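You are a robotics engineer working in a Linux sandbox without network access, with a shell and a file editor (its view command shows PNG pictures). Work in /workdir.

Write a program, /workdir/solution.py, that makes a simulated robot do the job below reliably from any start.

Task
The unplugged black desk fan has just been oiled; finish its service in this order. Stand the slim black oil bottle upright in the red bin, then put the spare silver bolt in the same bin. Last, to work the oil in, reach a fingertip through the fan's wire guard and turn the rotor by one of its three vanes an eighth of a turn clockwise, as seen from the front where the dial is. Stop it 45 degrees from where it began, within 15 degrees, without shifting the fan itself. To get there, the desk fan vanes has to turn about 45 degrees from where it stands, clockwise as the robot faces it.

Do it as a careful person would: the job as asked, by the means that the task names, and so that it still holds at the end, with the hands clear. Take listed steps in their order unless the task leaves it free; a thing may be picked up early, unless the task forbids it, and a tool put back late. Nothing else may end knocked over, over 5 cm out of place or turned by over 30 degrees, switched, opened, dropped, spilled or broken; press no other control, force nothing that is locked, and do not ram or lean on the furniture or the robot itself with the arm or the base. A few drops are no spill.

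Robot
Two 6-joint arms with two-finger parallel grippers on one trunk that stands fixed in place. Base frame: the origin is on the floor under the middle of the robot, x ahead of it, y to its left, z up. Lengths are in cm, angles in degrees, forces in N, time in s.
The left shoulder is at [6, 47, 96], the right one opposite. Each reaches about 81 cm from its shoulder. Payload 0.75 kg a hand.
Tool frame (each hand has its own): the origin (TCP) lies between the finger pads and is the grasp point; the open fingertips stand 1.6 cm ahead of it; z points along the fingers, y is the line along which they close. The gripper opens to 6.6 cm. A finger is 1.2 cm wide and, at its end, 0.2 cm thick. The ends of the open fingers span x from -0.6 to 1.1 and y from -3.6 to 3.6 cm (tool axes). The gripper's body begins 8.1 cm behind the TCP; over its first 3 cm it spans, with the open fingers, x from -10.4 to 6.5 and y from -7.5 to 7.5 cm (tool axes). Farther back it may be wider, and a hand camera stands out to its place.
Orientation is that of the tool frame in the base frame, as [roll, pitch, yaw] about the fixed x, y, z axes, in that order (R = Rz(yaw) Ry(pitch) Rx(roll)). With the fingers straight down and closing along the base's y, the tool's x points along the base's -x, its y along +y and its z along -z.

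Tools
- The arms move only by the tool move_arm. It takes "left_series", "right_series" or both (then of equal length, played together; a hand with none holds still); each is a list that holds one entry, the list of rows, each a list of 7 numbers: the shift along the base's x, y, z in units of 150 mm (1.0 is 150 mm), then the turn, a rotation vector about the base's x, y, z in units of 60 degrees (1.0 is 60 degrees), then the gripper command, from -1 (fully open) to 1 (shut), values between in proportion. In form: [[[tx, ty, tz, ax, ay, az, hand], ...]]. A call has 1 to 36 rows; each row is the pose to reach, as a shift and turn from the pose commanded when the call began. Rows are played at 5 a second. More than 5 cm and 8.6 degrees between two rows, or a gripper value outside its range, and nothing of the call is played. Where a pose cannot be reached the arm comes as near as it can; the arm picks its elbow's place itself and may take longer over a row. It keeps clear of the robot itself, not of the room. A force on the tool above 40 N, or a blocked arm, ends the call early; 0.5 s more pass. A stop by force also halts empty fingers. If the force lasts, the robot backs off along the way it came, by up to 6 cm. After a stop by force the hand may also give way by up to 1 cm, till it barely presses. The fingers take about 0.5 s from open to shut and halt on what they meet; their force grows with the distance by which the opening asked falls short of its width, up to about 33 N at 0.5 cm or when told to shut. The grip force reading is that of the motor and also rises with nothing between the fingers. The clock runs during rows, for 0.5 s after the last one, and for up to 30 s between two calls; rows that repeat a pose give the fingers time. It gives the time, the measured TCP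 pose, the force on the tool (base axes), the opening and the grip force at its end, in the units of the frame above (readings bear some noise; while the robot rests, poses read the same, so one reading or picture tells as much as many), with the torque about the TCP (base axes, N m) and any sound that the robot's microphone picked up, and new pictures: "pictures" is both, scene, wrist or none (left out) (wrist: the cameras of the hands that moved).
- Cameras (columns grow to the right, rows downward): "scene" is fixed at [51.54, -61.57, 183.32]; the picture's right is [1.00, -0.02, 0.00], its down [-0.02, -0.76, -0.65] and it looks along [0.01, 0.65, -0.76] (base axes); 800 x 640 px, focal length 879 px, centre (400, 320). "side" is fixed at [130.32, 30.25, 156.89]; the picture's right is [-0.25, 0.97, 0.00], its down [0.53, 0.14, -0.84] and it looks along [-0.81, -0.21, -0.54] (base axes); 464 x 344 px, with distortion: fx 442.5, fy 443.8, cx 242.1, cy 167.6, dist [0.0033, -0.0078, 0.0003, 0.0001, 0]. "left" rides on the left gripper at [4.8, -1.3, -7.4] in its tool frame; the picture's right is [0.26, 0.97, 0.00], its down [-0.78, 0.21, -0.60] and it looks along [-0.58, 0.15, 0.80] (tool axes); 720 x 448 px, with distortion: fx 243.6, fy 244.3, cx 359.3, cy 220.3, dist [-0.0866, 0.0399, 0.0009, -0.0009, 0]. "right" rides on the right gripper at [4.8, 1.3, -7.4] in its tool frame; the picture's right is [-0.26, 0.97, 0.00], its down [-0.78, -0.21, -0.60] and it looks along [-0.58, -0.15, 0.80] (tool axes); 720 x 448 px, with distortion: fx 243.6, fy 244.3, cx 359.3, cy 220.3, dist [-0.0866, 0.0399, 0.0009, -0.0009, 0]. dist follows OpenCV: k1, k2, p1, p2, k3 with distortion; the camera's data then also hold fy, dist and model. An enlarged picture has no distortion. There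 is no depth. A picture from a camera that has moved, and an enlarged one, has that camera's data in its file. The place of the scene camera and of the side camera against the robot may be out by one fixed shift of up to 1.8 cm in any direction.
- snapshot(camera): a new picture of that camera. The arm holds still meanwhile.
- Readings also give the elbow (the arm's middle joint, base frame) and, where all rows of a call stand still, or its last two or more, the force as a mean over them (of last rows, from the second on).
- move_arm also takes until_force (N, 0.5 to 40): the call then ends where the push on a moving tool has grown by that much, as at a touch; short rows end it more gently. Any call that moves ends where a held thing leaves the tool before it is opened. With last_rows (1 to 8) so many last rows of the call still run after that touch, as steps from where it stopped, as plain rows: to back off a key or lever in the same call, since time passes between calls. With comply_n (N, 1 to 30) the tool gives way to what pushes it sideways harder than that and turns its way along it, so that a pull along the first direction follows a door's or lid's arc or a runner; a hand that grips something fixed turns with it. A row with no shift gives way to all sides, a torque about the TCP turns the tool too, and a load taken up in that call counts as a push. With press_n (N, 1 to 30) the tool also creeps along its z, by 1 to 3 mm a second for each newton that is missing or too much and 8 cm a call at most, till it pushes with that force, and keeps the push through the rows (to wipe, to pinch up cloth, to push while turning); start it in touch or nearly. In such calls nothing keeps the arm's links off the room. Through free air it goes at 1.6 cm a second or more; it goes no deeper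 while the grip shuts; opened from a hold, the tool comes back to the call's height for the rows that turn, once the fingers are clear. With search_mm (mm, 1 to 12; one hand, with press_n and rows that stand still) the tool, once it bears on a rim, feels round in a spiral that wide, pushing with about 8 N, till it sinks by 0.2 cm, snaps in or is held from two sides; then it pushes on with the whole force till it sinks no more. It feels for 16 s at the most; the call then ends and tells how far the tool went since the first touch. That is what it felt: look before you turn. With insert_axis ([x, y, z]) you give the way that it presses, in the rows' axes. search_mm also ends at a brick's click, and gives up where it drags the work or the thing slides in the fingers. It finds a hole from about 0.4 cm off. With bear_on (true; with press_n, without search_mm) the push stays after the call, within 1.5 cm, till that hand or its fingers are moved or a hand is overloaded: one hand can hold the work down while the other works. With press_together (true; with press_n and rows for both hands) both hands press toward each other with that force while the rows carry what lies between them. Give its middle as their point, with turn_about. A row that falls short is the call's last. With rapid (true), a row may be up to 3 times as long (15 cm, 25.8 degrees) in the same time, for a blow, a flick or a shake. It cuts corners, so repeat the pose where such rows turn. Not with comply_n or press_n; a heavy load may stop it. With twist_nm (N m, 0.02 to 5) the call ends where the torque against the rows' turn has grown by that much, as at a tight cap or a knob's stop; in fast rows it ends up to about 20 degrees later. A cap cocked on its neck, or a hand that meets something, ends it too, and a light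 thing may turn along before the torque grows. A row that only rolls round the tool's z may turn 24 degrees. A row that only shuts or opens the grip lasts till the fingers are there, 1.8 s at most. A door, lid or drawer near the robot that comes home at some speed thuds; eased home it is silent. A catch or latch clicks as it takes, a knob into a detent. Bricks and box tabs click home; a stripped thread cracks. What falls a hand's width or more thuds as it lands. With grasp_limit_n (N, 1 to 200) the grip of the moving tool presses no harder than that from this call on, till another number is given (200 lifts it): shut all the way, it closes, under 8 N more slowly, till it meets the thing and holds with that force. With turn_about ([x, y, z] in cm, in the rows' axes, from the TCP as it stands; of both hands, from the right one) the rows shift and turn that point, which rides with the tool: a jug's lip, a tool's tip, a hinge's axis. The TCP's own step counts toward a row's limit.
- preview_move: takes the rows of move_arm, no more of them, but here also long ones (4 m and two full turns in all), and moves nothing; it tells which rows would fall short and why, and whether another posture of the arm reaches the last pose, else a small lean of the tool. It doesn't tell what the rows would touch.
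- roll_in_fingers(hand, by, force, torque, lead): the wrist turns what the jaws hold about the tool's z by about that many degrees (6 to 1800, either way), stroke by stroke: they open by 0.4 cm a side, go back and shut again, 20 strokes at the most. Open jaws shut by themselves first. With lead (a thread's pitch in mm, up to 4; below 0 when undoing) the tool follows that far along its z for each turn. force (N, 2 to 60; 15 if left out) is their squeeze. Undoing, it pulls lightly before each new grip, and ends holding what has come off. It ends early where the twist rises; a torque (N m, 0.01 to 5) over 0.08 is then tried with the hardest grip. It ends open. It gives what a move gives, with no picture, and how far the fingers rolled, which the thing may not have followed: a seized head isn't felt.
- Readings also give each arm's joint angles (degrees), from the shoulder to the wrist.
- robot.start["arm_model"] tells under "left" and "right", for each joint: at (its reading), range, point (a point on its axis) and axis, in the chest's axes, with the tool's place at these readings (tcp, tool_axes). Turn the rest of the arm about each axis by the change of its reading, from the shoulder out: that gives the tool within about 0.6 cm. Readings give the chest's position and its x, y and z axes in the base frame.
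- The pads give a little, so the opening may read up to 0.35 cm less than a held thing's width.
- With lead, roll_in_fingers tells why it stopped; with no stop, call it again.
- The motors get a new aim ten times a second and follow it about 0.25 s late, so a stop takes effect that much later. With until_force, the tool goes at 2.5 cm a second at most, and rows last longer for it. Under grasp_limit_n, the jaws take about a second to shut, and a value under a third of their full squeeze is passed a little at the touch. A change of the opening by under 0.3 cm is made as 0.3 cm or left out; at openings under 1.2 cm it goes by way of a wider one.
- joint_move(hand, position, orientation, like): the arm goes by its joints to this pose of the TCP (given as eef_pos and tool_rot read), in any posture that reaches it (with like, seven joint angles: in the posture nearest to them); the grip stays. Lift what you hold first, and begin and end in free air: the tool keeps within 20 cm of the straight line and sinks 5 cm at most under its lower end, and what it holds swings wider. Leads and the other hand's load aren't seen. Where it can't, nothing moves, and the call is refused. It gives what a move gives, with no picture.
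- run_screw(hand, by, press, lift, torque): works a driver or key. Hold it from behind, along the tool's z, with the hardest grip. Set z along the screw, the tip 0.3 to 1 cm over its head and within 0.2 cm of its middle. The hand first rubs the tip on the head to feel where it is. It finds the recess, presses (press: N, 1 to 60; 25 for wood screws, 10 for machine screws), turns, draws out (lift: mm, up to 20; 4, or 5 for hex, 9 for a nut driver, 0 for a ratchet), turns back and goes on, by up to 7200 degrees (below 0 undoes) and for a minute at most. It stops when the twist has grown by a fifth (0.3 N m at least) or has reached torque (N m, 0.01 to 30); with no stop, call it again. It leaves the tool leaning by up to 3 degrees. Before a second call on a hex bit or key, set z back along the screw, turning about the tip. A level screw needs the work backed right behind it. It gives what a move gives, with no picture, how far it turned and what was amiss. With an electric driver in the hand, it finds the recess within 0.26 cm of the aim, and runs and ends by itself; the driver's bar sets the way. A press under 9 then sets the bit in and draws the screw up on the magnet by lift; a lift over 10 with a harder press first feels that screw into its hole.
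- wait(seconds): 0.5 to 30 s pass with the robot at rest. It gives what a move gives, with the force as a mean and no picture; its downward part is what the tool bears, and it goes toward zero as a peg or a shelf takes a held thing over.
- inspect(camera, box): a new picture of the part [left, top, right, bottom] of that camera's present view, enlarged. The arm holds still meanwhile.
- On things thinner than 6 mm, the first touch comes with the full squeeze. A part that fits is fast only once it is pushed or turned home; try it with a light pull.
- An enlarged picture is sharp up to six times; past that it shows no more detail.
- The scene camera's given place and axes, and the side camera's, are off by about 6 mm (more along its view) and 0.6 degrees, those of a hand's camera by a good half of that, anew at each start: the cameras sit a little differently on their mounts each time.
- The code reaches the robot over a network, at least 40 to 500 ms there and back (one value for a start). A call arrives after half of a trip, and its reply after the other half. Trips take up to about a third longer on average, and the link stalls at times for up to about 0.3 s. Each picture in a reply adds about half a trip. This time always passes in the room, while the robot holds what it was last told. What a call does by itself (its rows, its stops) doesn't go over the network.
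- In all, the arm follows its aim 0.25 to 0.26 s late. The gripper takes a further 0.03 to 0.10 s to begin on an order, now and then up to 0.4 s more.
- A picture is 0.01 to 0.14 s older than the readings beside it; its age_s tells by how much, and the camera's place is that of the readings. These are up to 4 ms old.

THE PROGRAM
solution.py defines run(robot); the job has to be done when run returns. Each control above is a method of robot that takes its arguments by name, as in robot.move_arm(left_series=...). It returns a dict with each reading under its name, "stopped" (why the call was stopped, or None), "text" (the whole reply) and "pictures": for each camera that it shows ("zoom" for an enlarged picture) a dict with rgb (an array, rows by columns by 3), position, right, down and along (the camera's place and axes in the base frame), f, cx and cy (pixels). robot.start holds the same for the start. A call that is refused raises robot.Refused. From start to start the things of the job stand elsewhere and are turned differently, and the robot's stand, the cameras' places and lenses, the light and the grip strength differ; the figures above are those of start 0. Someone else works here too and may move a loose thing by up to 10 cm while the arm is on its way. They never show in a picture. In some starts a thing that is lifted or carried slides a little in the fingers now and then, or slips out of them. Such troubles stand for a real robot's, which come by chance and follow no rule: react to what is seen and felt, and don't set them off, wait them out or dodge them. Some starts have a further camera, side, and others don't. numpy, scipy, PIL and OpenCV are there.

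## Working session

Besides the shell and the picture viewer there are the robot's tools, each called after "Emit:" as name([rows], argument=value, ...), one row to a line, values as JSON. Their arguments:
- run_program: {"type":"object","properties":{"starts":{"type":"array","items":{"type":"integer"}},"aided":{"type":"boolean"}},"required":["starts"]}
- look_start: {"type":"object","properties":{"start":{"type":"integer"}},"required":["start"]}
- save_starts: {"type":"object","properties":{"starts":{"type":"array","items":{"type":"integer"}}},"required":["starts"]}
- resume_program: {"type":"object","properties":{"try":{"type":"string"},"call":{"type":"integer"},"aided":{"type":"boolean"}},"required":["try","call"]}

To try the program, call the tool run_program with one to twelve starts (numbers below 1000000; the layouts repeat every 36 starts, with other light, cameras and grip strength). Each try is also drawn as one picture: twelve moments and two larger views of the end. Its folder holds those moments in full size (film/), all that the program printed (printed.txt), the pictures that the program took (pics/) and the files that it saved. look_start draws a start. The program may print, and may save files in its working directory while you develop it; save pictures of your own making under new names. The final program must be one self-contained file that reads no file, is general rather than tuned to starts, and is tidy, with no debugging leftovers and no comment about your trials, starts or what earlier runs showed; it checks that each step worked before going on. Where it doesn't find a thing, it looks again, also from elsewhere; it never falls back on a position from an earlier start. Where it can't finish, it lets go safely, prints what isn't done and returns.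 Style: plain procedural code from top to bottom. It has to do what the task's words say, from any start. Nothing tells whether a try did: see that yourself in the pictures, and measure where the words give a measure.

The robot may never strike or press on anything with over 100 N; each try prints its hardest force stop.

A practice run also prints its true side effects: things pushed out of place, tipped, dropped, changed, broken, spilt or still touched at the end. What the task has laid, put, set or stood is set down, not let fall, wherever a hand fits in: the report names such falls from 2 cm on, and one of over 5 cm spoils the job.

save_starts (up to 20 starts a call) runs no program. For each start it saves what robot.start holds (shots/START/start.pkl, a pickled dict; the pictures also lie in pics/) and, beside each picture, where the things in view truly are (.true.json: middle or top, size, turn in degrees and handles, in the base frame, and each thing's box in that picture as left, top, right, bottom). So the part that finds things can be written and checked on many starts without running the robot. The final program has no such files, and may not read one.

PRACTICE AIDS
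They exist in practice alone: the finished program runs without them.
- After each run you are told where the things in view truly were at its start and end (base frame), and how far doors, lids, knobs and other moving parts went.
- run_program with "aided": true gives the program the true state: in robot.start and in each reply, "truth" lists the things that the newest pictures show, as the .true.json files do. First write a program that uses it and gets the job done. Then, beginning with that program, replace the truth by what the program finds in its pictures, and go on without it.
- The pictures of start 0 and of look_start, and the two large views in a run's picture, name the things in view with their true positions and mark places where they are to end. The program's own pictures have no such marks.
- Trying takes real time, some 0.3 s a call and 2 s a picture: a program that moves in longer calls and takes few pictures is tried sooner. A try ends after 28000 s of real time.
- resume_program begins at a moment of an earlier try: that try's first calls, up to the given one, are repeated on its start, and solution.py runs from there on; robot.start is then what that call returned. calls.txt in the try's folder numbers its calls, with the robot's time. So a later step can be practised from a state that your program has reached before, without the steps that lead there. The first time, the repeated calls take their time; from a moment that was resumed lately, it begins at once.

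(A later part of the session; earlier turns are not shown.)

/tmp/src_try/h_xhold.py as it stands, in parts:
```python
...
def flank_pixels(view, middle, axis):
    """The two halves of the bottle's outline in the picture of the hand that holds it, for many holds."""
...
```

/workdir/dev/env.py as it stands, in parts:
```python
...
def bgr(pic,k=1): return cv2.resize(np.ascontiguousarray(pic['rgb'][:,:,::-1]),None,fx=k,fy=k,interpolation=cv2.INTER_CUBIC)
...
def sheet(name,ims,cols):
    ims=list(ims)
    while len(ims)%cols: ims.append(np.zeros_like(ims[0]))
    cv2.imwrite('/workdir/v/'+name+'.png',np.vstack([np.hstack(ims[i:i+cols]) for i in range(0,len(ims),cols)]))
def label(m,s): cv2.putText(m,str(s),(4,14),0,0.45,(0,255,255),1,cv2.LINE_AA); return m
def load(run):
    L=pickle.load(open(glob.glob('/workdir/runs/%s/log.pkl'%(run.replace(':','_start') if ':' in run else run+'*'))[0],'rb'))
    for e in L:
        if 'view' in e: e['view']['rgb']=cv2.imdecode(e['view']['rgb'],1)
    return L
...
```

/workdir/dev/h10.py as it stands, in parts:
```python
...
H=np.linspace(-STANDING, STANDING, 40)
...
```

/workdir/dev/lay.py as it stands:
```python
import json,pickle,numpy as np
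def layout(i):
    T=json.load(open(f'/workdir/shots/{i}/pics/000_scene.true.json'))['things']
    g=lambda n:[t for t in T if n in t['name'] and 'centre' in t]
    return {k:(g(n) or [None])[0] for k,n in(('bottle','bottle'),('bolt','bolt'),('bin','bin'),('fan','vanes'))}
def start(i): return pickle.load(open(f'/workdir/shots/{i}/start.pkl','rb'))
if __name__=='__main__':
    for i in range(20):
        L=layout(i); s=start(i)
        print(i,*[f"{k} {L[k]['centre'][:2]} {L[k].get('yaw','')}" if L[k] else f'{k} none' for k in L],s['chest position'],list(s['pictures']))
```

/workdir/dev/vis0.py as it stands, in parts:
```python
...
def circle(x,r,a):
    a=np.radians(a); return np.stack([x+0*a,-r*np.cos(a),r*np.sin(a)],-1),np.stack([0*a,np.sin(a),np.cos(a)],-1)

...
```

Emit:
run_program(starts=[2037,2060,2201,2224,2247,2270,2293,2316,2339,2362], aided=true)

```text
start 2037: the program ran to its end; ended at 830 s after 317 calls; force stops 0; side effects: bolt was let fall 2 cm into its place; picture: runs/040_start2037/film.png
truly, at the start (base frame, cm): sealed contact oil bottle middle [56.7, -4.7, 91.5], turned 99.0 degrees; rework bin top [67.2, 7.1, 85.3], turned 93.0 degrees; bolt middle [57.2, -22.4, 85.9], turned -15.0 degrees; rework bin middle [67.2, 7.1, 88.0], turned 93.0 degrees; desk fan vanes middle [69.3, -20.0, 111.5], turned to -0.0 degrees (shut 0.0, open 180.0)
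truly, at the end (base frame, cm): sealed contact oil bottle middle [70.9, 9.1, 91.8], turned 141.0 degrees; rework bin top [67.4, 7.0, 85.3], turned 94.0 degrees; bolt middle [67.0, 5.5, 86.0], turned 126.0 degrees; rework bin middle [67.4, 7.0, 88.0], turned 94.0 degrees; desk fan vanes middle [69.4, -20.0, 111.5], turned to 43.6 degrees (shut 0.0, open 180.0); desk fan speed dial middle [66.5, -20.0, 89.7], turned to 0.0 degrees (shut 0.0, open 120.0); desk fan middle [73.5, -20.0, 104.9], turned -90.0 degrees
truly, parts that move: desk fan vanes turns from 0 (shut) to 180 (open) degrees: -0 at the start, -0 to 43.6 on the way, 43.6 at the end; desk fan speed dial turns from 0 (shut) to 120 (open) degrees: 0 at the start, 0 to 0 on the way, 0 at the end; insulation tester power switch turns from -7 (shut) to 7 (open) degrees: -7 at the start, -7 to -7 on the way, -7 at the end; programming jig power switch turns from -7 (shut) to 7 (open) degrees: -7 at the start, -7 to -7 on the way, -7 at the end; programming jig flash key slides from 0 (shut) to 3 (open) mm: -0 at the start, -0 to -0 on the way, -0 at the end; programming jig test key slides from 0 (shut) to 3 (open) mm: -0 at the start, -0 to -0 on the way, -0 at the end; programming jig clamp turns from 0 (shut) to 80 (open) degrees: -0 at the start, -0 to -0 on the way, -0 at the end; insulation tester voltage dial turns from -70 (shut) to 70 (open) degrees: -70 at the start, -70 to -70 on the way, -70 at the end
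Done: bottle and bolt are in the bin, and the rotor has turned by 43 degrees.
wall 2858 cpu 508 pics 87

start 2060: the program ran to its end; ended at 1002 s after 404 calls; force stops 0; side effects: none; picture: runs/040_start2060/film.png
truly, at the start (base frame, cm): sealed contact oil bottle middle [50.7, -4.8, 91.5], turned -174.0 degrees; rework bin top [60.5, 5.1, 85.3], turned -175.0 degrees; bolt middle [50.7, -24.0, 85.9], turned 52.0 degrees; rework bin middle [60.5, 5.1, 88.0], turned -175.0 degrees; desk fan vanes middle [69.3, -20.0, 111.5], turned to -0.0 degrees (shut 0.0, open 180.0)
truly, at the end (base frame, cm): sealed contact oil bottle middle [59.7, 1.4, 91.8], turned -156.0 degrees; rework bin top [60.5, 5.1, 85.3], turned -175.0 degrees; bolt middle [60.9, 6.7, 85.8], turned -16.0 degrees; rework bin middle [60.5, 5.1, 88.0], turned -175.0 degrees; desk fan vanes middle [69.4, -20.0, 111.5], turned to 42.7 degrees (shut 0.0, open 180.0); desk fan speed dial middle [66.5, -20.0, 89.7], turned to 0.0 degrees (shut 0.0, open 120.0); desk fan middle [73.5, -20.0, 104.9], turned -90.0 degrees
truly, parts that move: desk fan vanes turns from 0 (shut) to 180 (open) degrees: -0 at the start, -0 to 42.7 on the way, 42.7 at the end; desk fan speed dial turns from 0 (shut) to 120 (open) degrees: 0 at the start, 0 to 0 on the way, 0 at the end; insulation tester power switch turns from -7 (shut) to 7 (open) degrees: -7 at the start, -7 to -7 on the way, -7 at the end; programming jig power switch turns from -7 (shut) to 7 (open) degrees: -7 at the start, -7 to -7 on the way, -7 at the end; programming jig flash key slides from 0 (shut) to 3 (open) mm: -0 at the start, -0 to -0 on the way, -0 at the end; programming jig test key slides from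 0 (shut) to 3 (open) mm: -0 at the start, -0 to -0 on the way, -0 at the end; programming jig clamp turns from 0 (shut) to 80 (open) degrees: -0 at the start, -0 to -0 on the way, -0 at the end; insulation tester hood turns from 0 (shut) to 80 (open) degrees: -0 at the start, -0 to -0 on the way, -0 at the end
Done: bottle and bolt are in the bin, and the rotor has turned by 42 degrees.
wall 3256 cpu 616 pics 100

start 2201: the program ran to its end; ended at 582 s after 237 calls; force stops 0; side effects: none; picture: runs/040_start2201/film.png
truly, at the start (base frame, cm): sealed contact oil bottle middle [56.6, -8.9, 91.5], turned -124.0 degrees; rework bin top [57.9, 5.6, 85.3], turned 71.0 degrees; bolt middle [50.4, -24.4, 85.9], turned 161.0 degrees; rework bin middle [57.9, 5.6, 88.0], turned 71.0 degrees; desk fan vanes middle [69.3, -25.0, 111.5], turned to -0.0 degrees (shut 0.0, open 180.0)
truly, at the end (base frame, cm): sealed contact oil bottle middle [62.1, 1.3, 91.8], turned -105.0 degrees; rework bin top [57.9, 5.6, 85.3], turned 71.0 degrees; bolt middle [59.5, 6.5, 86.2], turned 170.0 degrees; rework bin middle [57.9, 5.6, 88.0], turned 71.0 degrees; desk fan vanes middle [69.4, -25.1, 111.5], turned to 40.8 degrees (shut 0.0, open 180.0); desk fan speed dial middle [66.5, -25.1, 89.7], turned to 0.0 degrees (shut 0.0, open 120.0); desk fan middle [73.5, -25.0, 104.9], turned -90.0 degrees
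truly, parts that move: desk fan vanes turns from 0 (shut) to 180 (open) degrees: -0 at the start, -0 to 40.8 on the way, 40.8 at the end; desk fan speed dial turns from 0 (shut) to 120 (open) degrees: 0 at the start, 0 to 0 on the way, 0 at the end; programming jig power switch turns from -7 (shut) to 7 (open) degrees: -7 at the start, -7 to -7 on the way, -7 at the end; programming jig flash key slides from 0 (shut) to 3 (open) mm: -0 at the start, -0 to -0 on the way, -0 at the end; programming jig test key slides from 0 (shut) to 3 (open) mm: -0 at the start, -0 to -0 on the way, -0 at the end; insulation tester power switch turns from -7 (shut) to 7 (open) degrees: -7 at the start, -7 to -7 on the way, -7 at the end; programming jig clamp turns from 0 (shut) to 80 (open) degrees: -0 at the start, -0 to -0 on the way, -0 at the end; insulation tester hood turns from 0 (shut) to 80 (open) degrees: -0 at the start, -0 to -0 on the way, -0 at the end
Done: bottle and bolt are in the bin, and the rotor has turned by 41 degrees.
wall 2208 cpu 319 pics 63

start 2224: the program ran to its end; ended at 716 s after 284 calls; force stops 0; side effects: none; picture: runs/040_start2224/film.png
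truly, at the start (base frame, cm): sealed contact oil bottle middle [55.7, -5.1, 91.5], turned 56.0 degrees; rework bin top [61.2, 20.4, 85.3], turned -131.0 degrees; bolt middle [54.6, -28.7, 85.9], turned -42.0 degrees; rework bin middle [61.2, 20.4, 88.0], turned -131.0 degrees; desk fan vanes middle [69.3, -20.0, 111.5], turned to -0.0 degrees (shut 0.0, open 180.0)
truly, at the end (base frame, cm): sealed contact oil bottle middle [67.6, 19.6, 91.8], turned 87.0 degrees; rework bin top [61.4, 20.8, 85.3], turned -131.0 degrees; bolt middle [62.0, 20.4, 86.0], turned 48.0 degrees; rework bin middle [61.4, 20.8, 88.0], turned -131.0 degrees; desk fan vanes middle [69.3, -20.0, 111.5], turned to 43.0 degrees (shut 0.0, open 180.0); desk fan speed dial middle [66.5, -20.0, 89.7], turned to 0.0 degrees (shut 0.0, open 120.0); desk fan middle [73.5, -20.0, 104.9], turned -90.0 degrees
truly, parts that move: desk fan vanes turns from 0 (shut) to 180 (open) degrees: -0 at the start, -0 to 43 on the way, 43 at the end; desk fan speed dial turns from 0 (shut) to 120 (open) degrees: 0 at the start, 0 to 0 on the way, 0 at the end; insulation tester power switch turns from -7 (shut) to 7 (open) degrees: -7 at the start, -7 to -7 on the way, -7 at the end; programming jig power switch turns from -7 (shut) to 7 (open) degrees: -7 at the start, -7 to -7 on the way, -7 at the end; programming jig flash key slides from 0 (shut) to 3 (open) mm: -0 at the start, -0 to -0 on the way, -0 at the end; programming jig test key slides from 0 (shut) to 3 (open) mm: -0 at the start, -0 to -0 on the way, -0 at the end; insulation tester voltage dial turns from -70 (shut) to 70 (open) degrees: -70 at the start, -70 to -70 on the way, -70 at the end; programming jig clamp turns from 0 (shut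) to 80 (open) degrees: -0 at the start, -0 to -0 on the way, -0 at the end
Done: bottle and bolt are in the bin, and the rotor has turned by 42 degrees.
wall 2511 cpu 434 pics 78

start 2247: the program ran to its end; ended at 716 s after 280 calls; force stops 0; side effects: none; picture: runs/040_start2247/film.png
truly, at the start (base frame, cm): sealed contact oil bottle middle [57.6, -5.5, 91.5], turned 10.0 degrees; rework bin top [63.1, 14.7, 85.3], turned -177.0 degrees; bolt middle [51.5, -17.3, 85.9], turned 90.0 degrees; rework bin middle [63.1, 14.7, 88.0], turned -177.0 degrees; desk fan vanes middle [69.3, -15.0, 111.5], turned to -0.0 degrees (shut 0.0, open 180.0)
truly, at the end (base frame, cm): sealed contact oil bottle middle [62.3, 10.0, 91.8], turned 19.0 degrees; rework bin top [63.2, 14.7, 85.3], turned -177.0 degrees; bolt middle [66.1, 16.4, 85.9], turned 74.0 degrees; rework bin middle [63.2, 14.7, 88.0], turned -177.0 degrees; desk fan vanes middle [69.4, -15.0, 111.5], turned to 41.2 degrees (shut 0.0, open 180.0); desk fan speed dial middle [66.5, -15.1, 89.7], turned to 0.0 degrees (shut 0.0, open 120.0); desk fan middle [73.5, -15.0, 104.9], turned -90.0 degrees
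truly, parts that move: desk fan vanes turns from 0 (shut) to 180 (open) degrees: -0 at the start, -0 to 41.2 on the way, 41.2 at the end; desk fan speed dial turns from 0 (shut) to 120 (open) degrees: 0 at the start, 0 to 0 on the way, 0 at the end; insulation tester power switch turns from -7 (shut) to 7 (open) degrees: -7 at the start, -7 to -7 on the way, -7 at the end; programming jig power switch turns from -7 (shut) to 7 (open) degrees: -7 at the start, -7 to -7 on the way, -7 at the end; programming jig flash key slides from 0 (shut) to 3 (open) mm: -0 at the start, -0 to -0 on the way, -0 at the end; programming jig test key slides from 0 (shut) to 3 (open) mm: -0 at the start, -0 to -0 on the way, -0 at the end; programming jig clamp turns from 0 (shut) to 80 (open) degrees: -0 at the start, -0 to -0 on the way, -0 at the end; insulation tester hood turns from 0 (shut) to 80 (open) degrees: -0 at the start, -0 to -0 on the way, -0 at the end
Done: bottle and bolt are in the bin, and the rotor has turned by 41 degrees.
wall 2564 cpu 424 pics 78

start 2270: the program ran to its end; ended at 670 s after 273 calls; force stops 0; side effects: none; picture: runs/040_start2270/film.png
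truly, at the start (base frame, cm): sealed contact oil bottle middle [52.6, -9.8, 91.5], turned -23.0 degrees; rework bin top [61.0, 18.0, 85.3], turned -45.0 degrees; bolt middle [55.5, -19.8, 85.9], turned 169.0 degrees; rework bin middle [61.0, 18.0, 88.0], turned -45.0 degrees; desk fan vanes middle [69.3, -20.0, 111.5], turned to -0.0 degrees (shut 0.0, open 180.0)
truly, at the end (base frame, cm): sealed contact oil bottle middle [59.0, 12.2, 91.8], turned 17.0 degrees; rework bin top [60.7, 17.6, 85.3], turned -44.0 degrees; bolt middle [65.3, 20.0, 86.2], turned 139.0 degrees; rework bin middle [60.7, 17.6, 88.0], turned -44.0 degrees; desk fan vanes middle [69.3, -20.0, 111.5], turned to 43.6 degrees (shut 0.0, open 180.0); desk fan speed dial middle [66.5, -20.0, 89.7], turned to 0.0 degrees (shut 0.0, open 120.0); desk fan middle [73.5, -20.0, 104.9], turned -90.0 degrees
truly, parts that move: desk fan vanes turns from 0 (shut) to 180 (open) degrees: -0 at the start, -0 to 43.6 on the way, 43.6 at the end; desk fan speed dial turns from 0 (shut) to 120 (open) degrees: 0 at the start, 0 to 0 on the way, 0 at the end; insulation tester power switch turns from -7 (shut) to 7 (open) degrees: -7 at the start, -7 to -7 on the way, -7 at the end; programming jig power switch turns from -7 (shut) to 7 (open) degrees: -7 at the start, -7 to -7 on the way, -7 at the end; programming jig flash key slides from 0 (shut) to 3 (open) mm: -0 at the start, -0 to -0 on the way, -0 at the end; programming jig test key slides from 0 (shut) to 3 (open) mm: -0 at the start, -0 to -0 on the way, -0 at the end; programming jig clamp turns from 0 (shut) to 80 (open) degrees: -0 at the start, -0 to -0 on the way, -0 at the end; insulation tester hood turns from 0 (shut) to 80 (open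) degrees: -0 at the start, -0 to -0 on the way, -0 at the end
Done: bottle and bolt are in the bin, and the rotor has turned by 43 degrees.
wall 2348 cpu 378 pics 72

start 2293: the program ran to its end; ended at 583 s after 236 calls; force stops 0; side effects: none; picture: runs/040_start2293/film.png
truly, at the start (base frame, cm): sealed contact oil bottle middle [52.6, -2.7, 91.5], turned -110.0 degrees; rework bin top [61.2, 10.9, 85.3], turned 155.0 degrees; bolt middle [57.2, -11.2, 85.9], turned -152.0 degrees; rework bin middle [61.2, 10.9, 88.0], turned 155.0 degrees; desk fan vanes middle [69.3, -20.0, 111.5], turned to -0.0 degrees (shut 0.0, open 180.0)
truly, at the end (base frame, cm): sealed contact oil bottle middle [62.3, 4.8, 91.8], turned -103.0 degrees; rework bin top [61.2, 10.9, 85.3], turned 155.0 degrees; bolt middle [64.3, 13.2, 86.2], turned -29.0 degrees; rework bin middle [61.2, 10.9, 88.0], turned 155.0 degrees; desk fan vanes middle [69.4, -20.0, 111.5], turned to 41.7 degrees (shut 0.0, open 180.0); desk fan speed dial middle [66.5, -20.0, 89.7], turned to 0.0 degrees (shut 0.0, open 120.0); desk fan middle [73.5, -20.0, 104.9], turned -90.0 degrees
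truly, parts that move: desk fan vanes turns from 0 (shut) to 180 (open) degrees: -0 at the start, -0 to 41.7 on the way, 41.7 at the end; desk fan speed dial turns from 0 (shut) to 120 (open) degrees: 0 at the start, 0 to 0 on the way, 0 at the end; programming jig power switch turns from -7 (shut) to 7 (open) degrees: -7 at the start, -7 to -7 on the way, -7 at the end; programming jig flash key slides from 0 (shut) to 3 (open) mm: -0 at the start, -0 to -0 on the way, -0 at the end; programming jig test key slides from 0 (shut) to 3 (open) mm: -0 at the start, -0 to -0 on the way, -0 at the end; insulation tester power switch turns from -7 (shut) to 7 (open) degrees: -7 at the start, -7 to -7 on the way, -7 at the end; programming jig clamp turns from 0 (shut) to 80 (open) degrees: -0 at the start, -0 to -0 on the way, -0 at the end; insulation tester hood turns from 0 (shut) to 80 (open) degrees: -0 at the start, -0 to -0 on the way, -0 at the end
Done: bottle and bolt are in the bin, and the rotor has turned by 41 degrees.
wall 2182 cpu 321 pics 63

start 2316: the program ran to its end; ended at 735 s after 263 calls; force stops 0; side effects: none; picture: runs/040_start2316/film.png
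truly, at the start (base frame, cm): sealed contact oil bottle middle [55.4, 0.5, 91.5], turned 179.0 degrees; rework bin top [63.1, 19.5, 85.3], turned 169.0 degrees; bolt middle [52.5, -29.7, 85.9], turned 3.0 degrees; rework bin middle [63.1, 19.5, 88.0], turned 169.0 degrees; desk fan vanes middle [69.3, -20.0, 111.5], turned to -0.0 degrees (shut 0.0, open 180.0)
truly, at the end (base frame, cm): sealed contact oil bottle middle [61.0, 14.7, 91.8], turned -173.0 degrees; rework bin top [63.1, 19.5, 85.3], turned 169.0 degrees; bolt middle [66.4, 24.3, 86.2], turned -42.0 degrees; rework bin middle [63.1, 19.5, 88.0], turned 169.0 degrees; desk fan vanes middle [69.4, -20.0, 111.5], turned to 44.1 degrees (shut 0.0, open 180.0); desk fan speed dial middle [66.5, -20.0, 89.7], turned to 0.0 degrees (shut 0.0, open 120.0); desk fan middle [73.5, -20.0, 104.9], turned -90.0 degrees
truly, parts that move: desk fan vanes turns from 0 (shut) to 180 (open) degrees: -0 at the start, -0 to 44.1 on the way, 44.1 at the end; desk fan speed dial turns from 0 (shut) to 120 (open) degrees: 0 at the start, 0 to 0 on the way, 0 at the end; insulation tester power switch turns from -7 (shut) to 7 (open) degrees: -7 at the start, -7 to -7 on the way, -7 at the end; programming jig power switch turns from -7 (shut) to 7 (open) degrees: -7 at the start, -7 to -7 on the way, -7 at the end; programming jig flash key slides from 0 (shut) to 3 (open) mm: -0 at the start, -0 to -0 on the way, -0 at the end; programming jig test key slides from 0 (shut) to 3 (open) mm: -0 at the start, -0 to -0 on the way, -0 at the end; programming jig clamp turns from 0 (shut) to 80 (open) degrees: -0 at the start, -0 to -0 on the way, -0 at the end; insulation tester hood turns from 0 (shut) to 80 (open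) degrees: -0 at the start, -0 to -0 on the way, -0 at the end
Done: bottle and bolt are in the bin, and the rotor has turned by 43 degrees.
wall 2568 cpu 374 pics 70

start 2339: the program ran to its end; ended at 558 s after 233 calls; force stops 0; side effects: none; picture: runs/040_start2339/film.png
truly, at the start (base frame, cm): sealed contact oil bottle middle [52.0, -4.7, 91.5], turned 174.0 degrees; rework bin top [63.6, 17.7, 85.3], turned -74.0 degrees; bolt middle [58.2, -25.4, 85.9], turned -121.0 degrees; rework bin middle [63.6, 17.7, 88.0], turned -74.0 degrees; desk fan vanes middle [69.3, -15.0, 111.5], turned to -0.0 degrees (shut 0.0, open 180.0)
truly, at the end (base frame, cm): sealed contact oil bottle middle [68.6, 17.7, 91.8], turned -159.0 degrees; rework bin top [63.1, 17.4, 85.3], turned -74.0 degrees; bolt middle [63.3, 17.5, 86.0], turned -67.0 degrees; rework bin middle [63.1, 17.4, 88.0], turned -74.0 degrees; desk fan vanes middle [69.4, -15.0, 111.5], turned to 41.9 degrees (shut 0.0, open 180.0); desk fan speed dial middle [66.5, -15.0, 89.7], turned to 0.0 degrees (shut 0.0, open 120.0); desk fan middle [73.5, -15.0, 104.9], turned -90.0 degrees
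truly, parts that move: desk fan vanes turns from 0 (shut) to 180 (open) degrees: -0 at the start, -0 to 41.9 on the way, 41.9 at the end; desk fan speed dial turns from 0 (shut) to 120 (open) degrees: 0 at the start, 0 to 0 on the way, 0 at the end; insulation tester power switch turns from -7 (shut) to 7 (open) degrees: -7 at the start, -7 to -7 on the way, -7 at the end; programming jig power switch turns from -7 (shut) to 7 (open) degrees: -7 at the start, -7 to -7 on the way, -7 at the end; programming jig flash key slides from 0 (shut) to 3 (open) mm: -0 at the start, -0 to -0 on the way, -0 at the end; programming jig test key slides from 0 (shut) to 3 (open) mm: -0 at the start, -0 to -0 on the way, -0 at the end; insulation tester voltage dial turns from -70 (shut) to 70 (open) degrees: -70 at the start, -70 to -70 on the way, -70 at the end; programming jig clamp turns from 0 (shut) to 80 (open) degrees: -0 at the start, -0 to -0 on the way, -0 at the end
Done: bottle and bolt are in the bin, and the rotor has turned by 42 degrees.
wall 2027 cpu 290 pics 63

start 2362: the program ran to its end; ended at 788 s after 262 calls; force stops 0; side effects: none; picture: runs/040_start2362/film.png
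truly, at the start (base frame, cm): sealed contact oil bottle middle [54.0, -5.0, 91.5], turned -33.0 degrees; rework bin top [58.2, 19.8, 85.3], turned 107.0 degrees; bolt middle [57.3, -25.6, 85.9], turned 114.0 degrees; rework bin middle [58.2, 19.8, 88.0], turned 107.0 degrees; desk fan vanes middle [69.3, -20.0, 111.5], turned to -0.0 degrees (shut 0.0, open 180.0)
truly, at the end (base frame, cm): sealed contact oil bottle middle [63.6, 20.1, 91.8], turned 9.0 degrees; rework bin top [58.2, 19.8, 85.3], turned 107.0 degrees; bolt middle [57.3, 20.1, 86.2], turned 136.0 degrees; rework bin middle [58.2, 19.8, 88.0], turned 107.0 degrees; desk fan vanes middle [69.4, -20.0, 111.5], turned to 49.0 degrees (shut 0.0, open 180.0); desk fan speed dial middle [66.5, -20.0, 89.7], turned to 0.0 degrees (shut 0.0, open 120.0); desk fan middle [73.5, -20.0, 104.9], turned -90.0 degrees
truly, parts that move: desk fan vanes turns from 0 (shut) to 180 (open) degrees: -0 at the start, -0 to 49 on the way, 49 at the end; desk fan speed dial turns from 0 (shut) to 120 (open) degrees: 0 at the start, 0 to 0 on the way, 0 at the end; insulation tester power switch turns from -7 (shut) to 7 (open) degrees: -7 at the start, -7 to -7 on the way, -7 at the end; programming jig power switch turns from -7 (shut) to 7 (open) degrees: -7 at the start, -7 to -7 on the way, -7 at the end; programming jig flash key slides from 0 (shut) to 3 (open) mm: -0 at the start, -0 to -0 on the way, -0 at the end; programming jig test key slides from 0 (shut) to 3 (open) mm: -0 at the start, -0 to -0 on the way, -0 at the end; programming jig clamp turns from 0 (shut) to 80 (open) degrees: -0 at the start, -0 to -0 on the way, -0 at the end; insulation tester hood turns from 0 (shut) to 80 (open) degrees: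 -0 at the start, -0 to -0 on the way, -0 at the end
Done: bottle and bolt are in the bin, and the rotor has turned by 49 degrees.
wall 2677 cpu 449 pics 73
```

```bash
cd /workdir; diff -r src old/src_040 && echo same; for s in 2060 2037; do echo "== $s"; grep -E "hold|PICK|PUT|STOP|SOUND|still .* False|touch|find bottle" runs/040_start$s/trace.txt | cut -c1-135 | sed 's/array//; s/  */ /g'; done
```

```text
same
== 2060
[0 0s] find bottle [51.1 -6.2 91.5] d[ 0.4 -1.4 0. ] yaw 0 0.44 -0.00
[31 159s] find bottle [51.2 -5.4 91.5] d[ 0.5 -0.6 0. ] yaw 0 0.21 0.36 0.42 -0.01
[39 204s] hold first w 3.28 ax -140 turn 0.8 along 0.6->0.6 d 0.1 tilt 1 true 0 [51.4 -5.4 91.5] d[ 0.6 -0.6 -0. ]
[41 208s] hold later w 3.16 ax -139 turn 11.8 along 0.6->2.1 d 1.7 tilt 12 true 11 [51.1 -5.4 92.4] d[ 0.5 -0.5 -0.3]
[43 211s] hold later w 3.15 ax -127 turn 0.1 along 2.1->2.1 d 0.0 tilt 11 true 11 [51. -5.4 94.8] d[ 0.6 -0.6 -0.3]
[43 211s] PICK bottle right (([2.2, 0. , 1.4]), 'ax -127') w 3.15
[47 248s] hold later w 3.14 ax -127 turn 1.1 along 2.1->2.2 d 0.2 tilt 1 true 0 [ 55.1 -15.1 95.3] d[ 0.4 -0.6 -0.4]
[62 260s] touch -0.3 off [ 0.3 0. -0.3] tips z 91.85 [8.6, 7.3, 0.2] w 3.14
[65 265s] PUT bottle [ 55.4 -14.9 91.2] w 5.24
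[71 278s] find bottle [ 55.6 -14.9 91.5] d[ 0.6 -0.5 0. ] yaw 10 0.07 0.28 0.41 0.02
[79 323s] hold first w 3.32 ax -132 turn -0.2 along -0.4->-0.4 d 0.0 tilt 0 true 0 [ 55.7 -15. 91.5] d[ 0.6 -0.5 -0. ]
[81 326s] hold later w 3.32 ax -132 turn 0.1 along -0.4->-0.4 d 0.0 tilt 0 true 0 [ 55.8 -15. 94. ] d[ 0.6 -0.6 -0.1]
[81 326s] PICK bottle right > (([-0., 0., -0.]), 'ax -132') w 3.32
[85 344s] hold later w 3.32 ax -132 turn -1.9 along -0.4->-0.6 d 0.2 tilt 2 true 0 [51.8 -1.5 95.9] d[ 0.7 -0.4 0.2]
[100 356s] touch 0.0 off [0.1 0.2 0. ] tips z 89.70 [-4.8, -4.7, -2.3] w 3.32
[103 362s] PUT bottle [51.9 -1.4 91.5] w 5.22
[109 374s] find bottle [51.8 -1.8 91.5] d[ 0.6 -0.8 0. ] yaw 26 0.15 0.30 0.41 0.04
[117 419s] hold first w 3.23 ax -146 turn 0.5 along 0.6->0.6 d 0.2 tilt 1 true 0 [51.5 -1.3 91.5] d[ 0.2 -0.4 -0. ]
[119 422s] hold later w 3.23 ax -145 turn 0.0 along 0.6->0.6 d 0.0 tilt 0 true 0 [51.6 -1.2 94. ] d[ 0.2 -0.3 -0.1]
[119 422s] PICK bottle left (([0.9, 0. , 0.4]), 'ax -145') w 3.23
[123 438s] hold later w 3.23 ax -145 turn 0.2 along 0.6->0.6 d 0.0 tilt 0 true 0 [ 59. 0.9 101. ] d[ 0.3 -0.5 -0.1]
[154 464s] touch -0.1 off [0.7 0. 0.3] tips z 91.41 [-11.4, 11.4, -2.1] w 3.22
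[157 469s] PUT bottle [59.9 0.9 92.1] w 5.22
[163 481s] find bottle [60.2 0.7 91.5] d[ 0.5 -0.7 -0.3] yaw -24 0.10 0.12 0.28 -0.08
[177 529s] touch -0.06 off [ 0. 0. -0.] tips z 85.03 [-10.8, -6.3, -4.3] w 3.4
[181 534s] STOP stopped in row 5 (right hand): the held thing left the tool; the commanded pose is now the measured one time_s: 534.3 l
[188 545s] PICK bolt right > None w 2.39
[194 556s] find bottle [60.2 0.8 91.5] d[ 0.5 -0.6 -0.3] yaw -23 0.11 0.11 0.28 -0.08
[208 604s] touch -0.06 off [ 0.1 0. -0. ] tips z 84.99 [-0.7, 0.0, -1.7] w 3.42
[212 610s] STOP stopped in row 5 (right hand): the held thing left the tool; the commanded pose is now the measured one time_s: 609.7 l
[219 620s] PICK bolt right > None w 2.39
[225 631s] find bottle [60.2 0.7 91.5] d[ 0.5 -0.7 -0.3] yaw -22 0.10 0.12 0.28 -0.08
[240 680s] touch -0.07 off [ 0.1 -0.1 -0.1] tips z 84.97 [-4.4, -1.6, -1.8] w 3.42
[244 685s] PICK bolt right > conf (([ 0.3, -0. , 0.8]), 'ax -6') w 0.83
[261 710s] touch 0.36 off [0.3 0.4 0.4] tips z 85.55 [2.0, -0.6, 0.2] w 0.83
[264 716s] PUT bolt [51.9 -0.4 86.5] w 2.44
[270 727s] find bottle [60.2 0.7 91.5] d[ 0.5 -0.7 -0.3] yaw -23 0.11 0.12 0.28 -0.08
[282 773s] touch 0.48 off [ 0. -0.1 0.5] tips z 85.29 [-4.9, 5.0, -1.4] w 3.4
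[286 779s] STOP stopped in row 6 (left hand): the held thing left the tool; the commanded pose is now the measured one time_s: 778.8 le
[293 789s] PICK bolt left None w 2.39
[299 800s] find bottle [60.2 0.7 91.5] d[ 0.5 -0.7 -0.3] yaw -23 0.11 0.13 0.28 -0.08
[312 847s] touch 0.49 off [ 0.2 -0.3 0.5] tips z 85.31 [-7.5, 8.2, -1.9] w 3.4
[316 852s] PICK bolt left conf (([-0.3, 0. , 1.7]), 'ax 152') w 0.84
[347 888s] touch 0.07 off [ 0.7 -0.4 0.7] tips z 88.64 [-19.9, 14.8, -2.6] w 0.83
[350 894s] PUT bolt [59. 6.5 88.6] w 2.44
[356 906s] find bottle [60.2 0.6 91.5] d[ 0.5 -0.8 -0.3] yaw -23 0.10 0.12 0.28 -0.09
== 2037
[0 0s] find bottle [58. -6.3 91.5] d[ 1.3 -1.6 0. ] yaw -0 0.36 0.29
[29 157s] find bottle [56.9 -4.7 91.5] d[ 0.2 -0. 0. ] yaw 1 0.22 0.30 0.36 0.29
[37 202s] hold first w 3.28 ax -141 turn -0.5 along -0.4->-0.4 d 0.1 tilt 0 true 0 [57.1 -4.6 91.5] d[0.3 0.1 0. ]
[39 206s] hold later w 3.22 ax -142 turn 12.2 along -0.4->0.8 d 1.3 tilt 12 true 12 [56.7 -4.8 93.1] d[0.2 0. 0.2]
[41 208s] hold later w 3.22 ax -130 turn -1.1 along 0.8->0.7 d 0.1 tilt 10 true 11 [56.7 -4.6 95.6] d[0.2 0.1 0.3]
[41 208s] PICK bottle right > (([1.1, 0. , 0.5]), 'ax -130') w 3.22
[45 228s] hold later w 3.22 ax -130 turn 0.2 along 0.8->0.8 d 0.0 tilt 1 true 0 [53.4 -4.5 95.5] d[0.2 0.1 0.1]
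[59 239s] touch 0.16 off [0.3 0.2 0.2] tips z 91.01 [11.8, 10.6, 1.6] w 3.22
[62 244s] PUT bottle [53.7 -4.4 91.7] w 5.22
[68 256s] find bottle [53.7 -4.6 91.5] d[ 0.1 -0.1 0. ] yaw 37 0.22 0.35 0.41 0.24
[72 296s] still bottle False [53.8 -4.8 91.5] d[ 0.2 -0.3 0. ] moved [0. 0. 0.] 0.26
[75 301s] PICK bottle left None w 6.61
[80 310s] find bottle [53.7 -4.6 91.5] d[ 0.1 -0.1 0. ] yaw 37 0.25 0.36 0.41 0.24
[88 356s] hold first w 3.22 ax -156 turn 0.4 along 0.6->0.6 d 0.1 tilt 1 true 1 [53.8 -4.5 91.5] d[ 0. 0.1 -0. ]
[90 358s] hold later w 3.22 ax -155 turn -2.3 along 0.6->0.2 d 0.5 tilt 2 true 1 [53.9 -4.6 94.2] d[ 0.2 -0.1 0.4]
[90 358s] PICK bottle left conf (([0.9, 0. , 0.4]), 'ax -155') w 3.22
[94 376s] hold later w 3.16 ax -155 turn -16.8 along 0.6->0.4 d 0.8 tilt 17 true 1 [ 69.5 10.5 101.8] d[-0.1 0.4 0.4]
[98 392s] hold later w 3.16 ax -172 turn 15.6 along 0.4->0.5 d 0.5 tilt 16 true 17 [ 62.7 3.3 101.2] d[0.3 0.1 0.2]
[102 408s] hold later w 3.16 ax -156 turn 0.5 along 0.5->0.5 d 0.0 tilt 2 true 2 [ 70.6 9.9 101.9] d[0.2 0. 0.1]
[134 435s] touch 0.21 off [-0. -0.5 0.5] tips z 91.74 [-14.1, 6.0, 2.9] w 3.16
[137 440s] PUT bottle [70.7 9.6 92.3] w 5.16
[143 452s] find bottle [71.3 9.3 91.5] d[ 0.6 0.1 -0.3] yaw -48 0.22 -0.02 0.16 0.10
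[156 500s] touch 0.18 off [-0.1 0.1 0.2] tips z 85.17 [0.7, -0.2, 1.4] w 3.42
[160 505s] PICK bolt right > (([0.8, 0. , 1.1]), 'ax -169') w 0.84
[162 518s] STOP stopped in row 8 (right hand): the held thing left the tool; the commanded pose is now the measured one time_s: 518.2 l
[163 520s] PUT bolt None w 0.0
[169 533s] find bottle [71.2 9.3 91.5] d[ 0.5 0.1 -0.3] yaw -48 0.21 -0.02 0.16 0.10
[181 580s] touch 0.73 off [-0. -0. 0.8] tips z 85.29 [-11.1, -8.6, -0.9] w 3.42
[185 585s] PICK bolt right > (([0.7, 0. , 1.4]), 'ax -165') w 0.84
[203 613s] touch 0.11 off [0.2 0.3 0.2] tips z 85.95 [-12.3, -11.9, -2.7] w 0.84
[206 618s] PUT bolt [53.4 4. 86.4] w 2.44
[212 629s] find bottle [71.3 9.3 91.5] d[ 0.6 0.1 -0.3] yaw -48 0.21 -0.00 0.17 0.11
[225 677s] touch 0.51 off [ 0.1 -0.2 0.6] tips z 85.37 [-6.2, 6.5, 0.7] w 3.33
[229 682s] PICK bolt left (([ 0.4, -0. , 1.5]), 'ax -148') w 0.84
[260 720s] touch 0.28 off [ 0.3 -0.3 0.5] tips z 88.49 [-21.9, 14.0, -2.3] w 0.84
[263 726s] PUT bolt [65.3 7.6 88.9] w 2.44
[269 736s] find bottle [71.5 9.2 91.5] d[ 0.6 0.1 -0.3] yaw -47 0.22 0.02 0.16 0.10
```

View /workdir/runs/040_start2060/film.png

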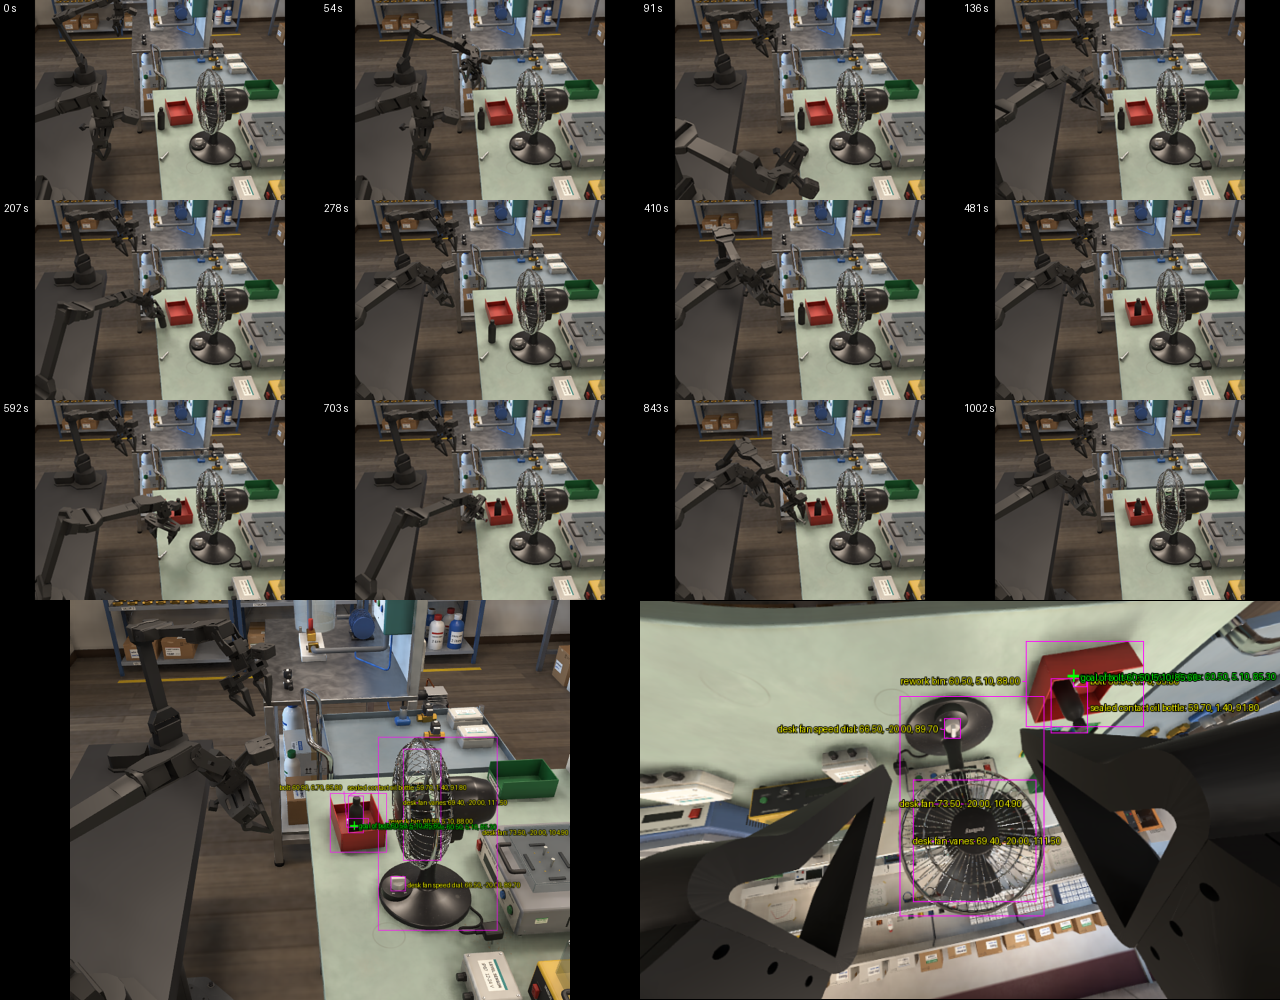

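```bash
cd /workdir/dev; cat > t47.py <<'E'
from env import *
L=load('040:2037'); H=[e for e in L if e['tag']=='hold']
ims=[]
for e in H[4:]:
    v=e['view']; m=bgr(v)
    for hold,col in ((e['hold'],(0,255,0)),(e['fit'],(0,0,255))):
        px=flank_pixels(v,hold[0][None],hold[1][None]).reshape(-1,2)
        for u in px:
            if np.abs(u).max()<3000: cv2.circle(m,tuple(int(x) for x in u),1,col,-1)
    ims.append(label(m,e['call']))
sheet('t47',ims,2)
E
python3 t47.py; cat h11.py | head -40
```

```text
import h10
from env import *
def see(view,hold,pat,swing,sl,sh,*a): return see_hold(view,hold,pat,min(swing,35) if swing>5 else 2,sl,sh)
h10.see=see
t=time.time(); h10.test(0,0,0,0,.75); print(time.time()-t)
```

View /workdir/v/t47.png

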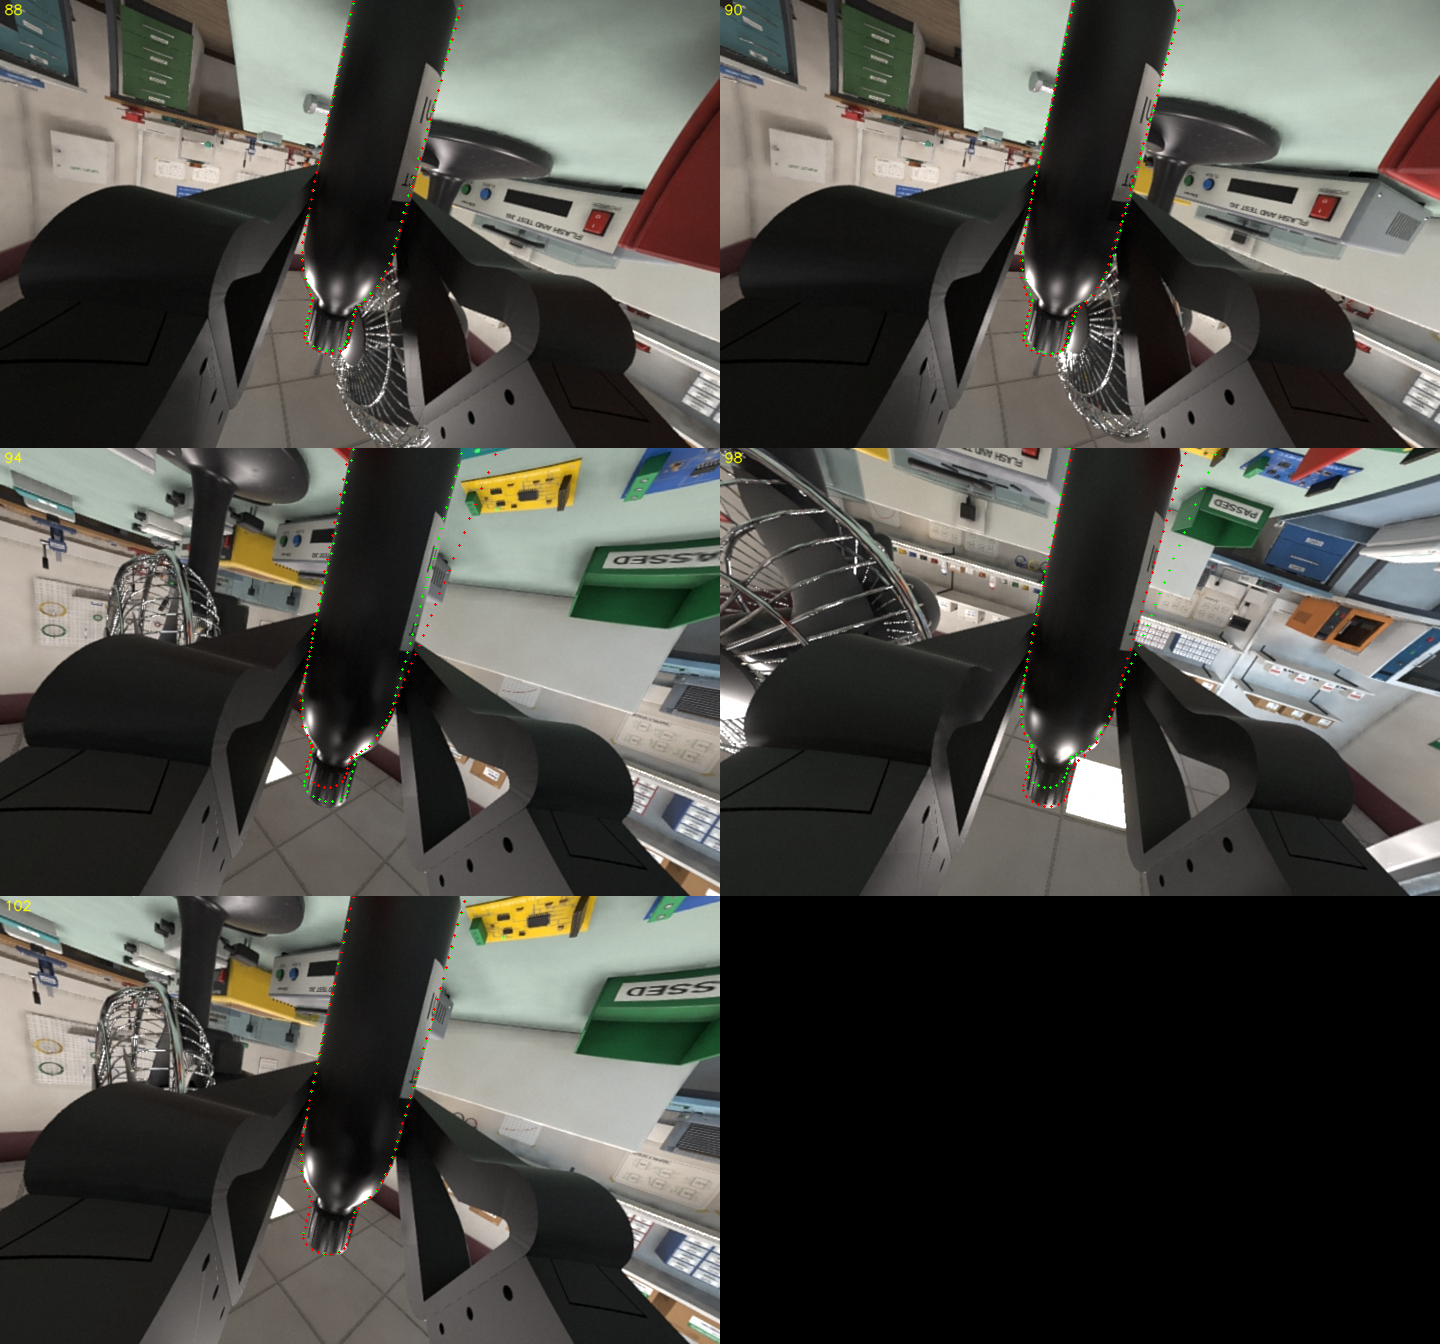

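```bash
cd /workdir/dev; cat h10.py
```

```text
from env import *
G=np.array(RODS['bottle']['grip'])
def ax(h): return angle(h[1][2],h[1][0])
def al(h): return (G-h[0])@h[1]
H=np.linspace(-STANDING, STANDING, 40)
def flank_pixels(view, middle, axis, ends=4):
    r = np.interp(H, *BOTTLE_PROFILE.T)
    height = ((view["position"] - middle) * axis).sum(-1, keepdims=True)
    toward = view["position"] - middle - height * axis
    front = np.arccos(np.clip((r + np.gradient(r, H) * (height - H)) / norm(toward)[:, None], -1, 1))
    h=H
    if ends:
        rim = np.linspace(0.1, 1, ends, endpoint=False)
        front = np.c_[front[:, :1] * rim, front, front[:, -1:] * rim[::-1] + np.pi * (height > STANDING) * (1 - rim[::-1])]
        r, h = np.pad(r, ends, "edge"), np.pad(H, ends, "edge")
    frame = np.stack([unit(toward), unit(np.cross(axis, toward)), axis], -1)
    flanks = [np.stack([r * np.cos(front), side * r * np.sin(front), h + 0 * height], -1) for side in (-1, 1)]
    return project(view, placed(np.array(flanks), middle, frame))
CACHE={}
def see(view, hold, pattern, swing, slides, shifts, ends, wb, wl, pen):
    if id(view) not in CACHE:
        maps = edge_maps(view["rgb"], view["free"])
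        field = edge_field(maps, 3) + edge_field(maps, 1.5)
        grey = cv2.GaussianBlur(view["rgb"].max(2).astype(np.float32), (0, 0), 2)
        CACHE.clear(); CACHE[id(view)]=field,np.clip(3.5 - 8 * grey / np.float32(np.percentile(grey, 85)), -1, 1) * view["free"]
    field,dark=CACHE[id(view)]
    low, high = np.transpose([(-swing, swing), slides, shifts, (-0.2, 0.2), (-0.03, 0.03)])
    def holds(x):
        R = about(Y, x[:, 0]); axis = R @ hold[1]
        middle = G + R @ (hold[0] - G) - x[:, [1]] * axis + x[:, [2]] * np.cross(Y, axis)
        return middle + x[:, [3]] * Y, axis + x[:, [4]] * Y
    def darkness(pixels):
        across = (pixels[1] - pixels[0])[:, :, None] * np.c_[np.linspace(0.05, 0.95, 10)]
        return np.nan_to_num(sample(dark, pixels[0][:, :, None] + across))
    def cost(x):
        pixels = flank_pixels(view, *holds(x), ends)
        normals = unit(np.gradient(pixels, axis=2) + 1e-9)[..., ::-1] * [-1, 1]
        a, b = (edge_response(field, *flank) for flank in zip(pixels, normals))
        return pen * ((x / (high - low)) ** 2).sum(1) - (a + b + np.minimum(a, b)).mean(1) - (pattern * darkness(pixels)).sum((1, 2))
    best = search(cost, (low + high) / 2, (high - low) / 2, 3000, 50)[0][:1]
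    d=darkness(flank_pixels(view, *holds(best), ends))[0]
    lab=np.minimum(d,0)*(np.pad(H,ends,'edge')<2)[:,None]
    return tuple(v[0] for v in holds(best * [1, 1, 1, 0, 0])), wb*np.maximum(d,0)/400+wl*lab/(10-lab.sum())
PAIRS=[]
for e in pickle.load(open('/tmp/laden2.pkl','rb')):
    if e['first']: ref=e; PAIRS.append((ref,[]))
    else: PAIRS[-1][1].append(e)
S=pickle.load(open('/tmp/laden.pkl','rb'))
for s in (35,71,32,34,14,26):
    E=[e for e in S if e['s']==s and e['tag']!='down']; ref=[e for e in E if e['tag']=='lifted'][-1]
    PAIRS.append((ref,[e for e in E if e is not ref]))
def test(ends,wb,wl,pen,sh):
    out=[]; T_=[];Z_=[]
    for ref,E in PAIRS:
        h,pat=see(ref['view'],ref['hold'],0,3,(-.1,.1),(-1.2,1),ends,wb,wl,pen); o=[]
        for e in E[:4]:
            g,_=see(e['view'],h,pat,35,np.maximum(np.array((-2,4) if e['w']>2.7 else (3,6.8))-al(h),(-.5,.5)),(-sh,sh),ends,wb,wl,pen)
            p,R=e['arms'][e['hand']]['pose']; T=tr(e['truth'],'bottle')
            dt=np.degrees(np.arccos((R@g[1])[2]))-T['tilt']; dz=(p+R@g[0])[2]-T['centre'][2]; T_.append(dt); Z_.append(dz)
            if abs(dt)>4.5 or abs(dz)>1: out.append('%d/%d:%.0f,%.1f'%(e['s'],e['call'],dt,dz))
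    print((ends,wb,wl,pen,sh),'n',len(T_),'med %.1f %.2f'%(np.median(np.abs(T_)),np.median(np.abs(Z_))),*out,flush=True)
if __name__=='__main__':
    for a in eval(sys.argv[1]): test(*a)
```

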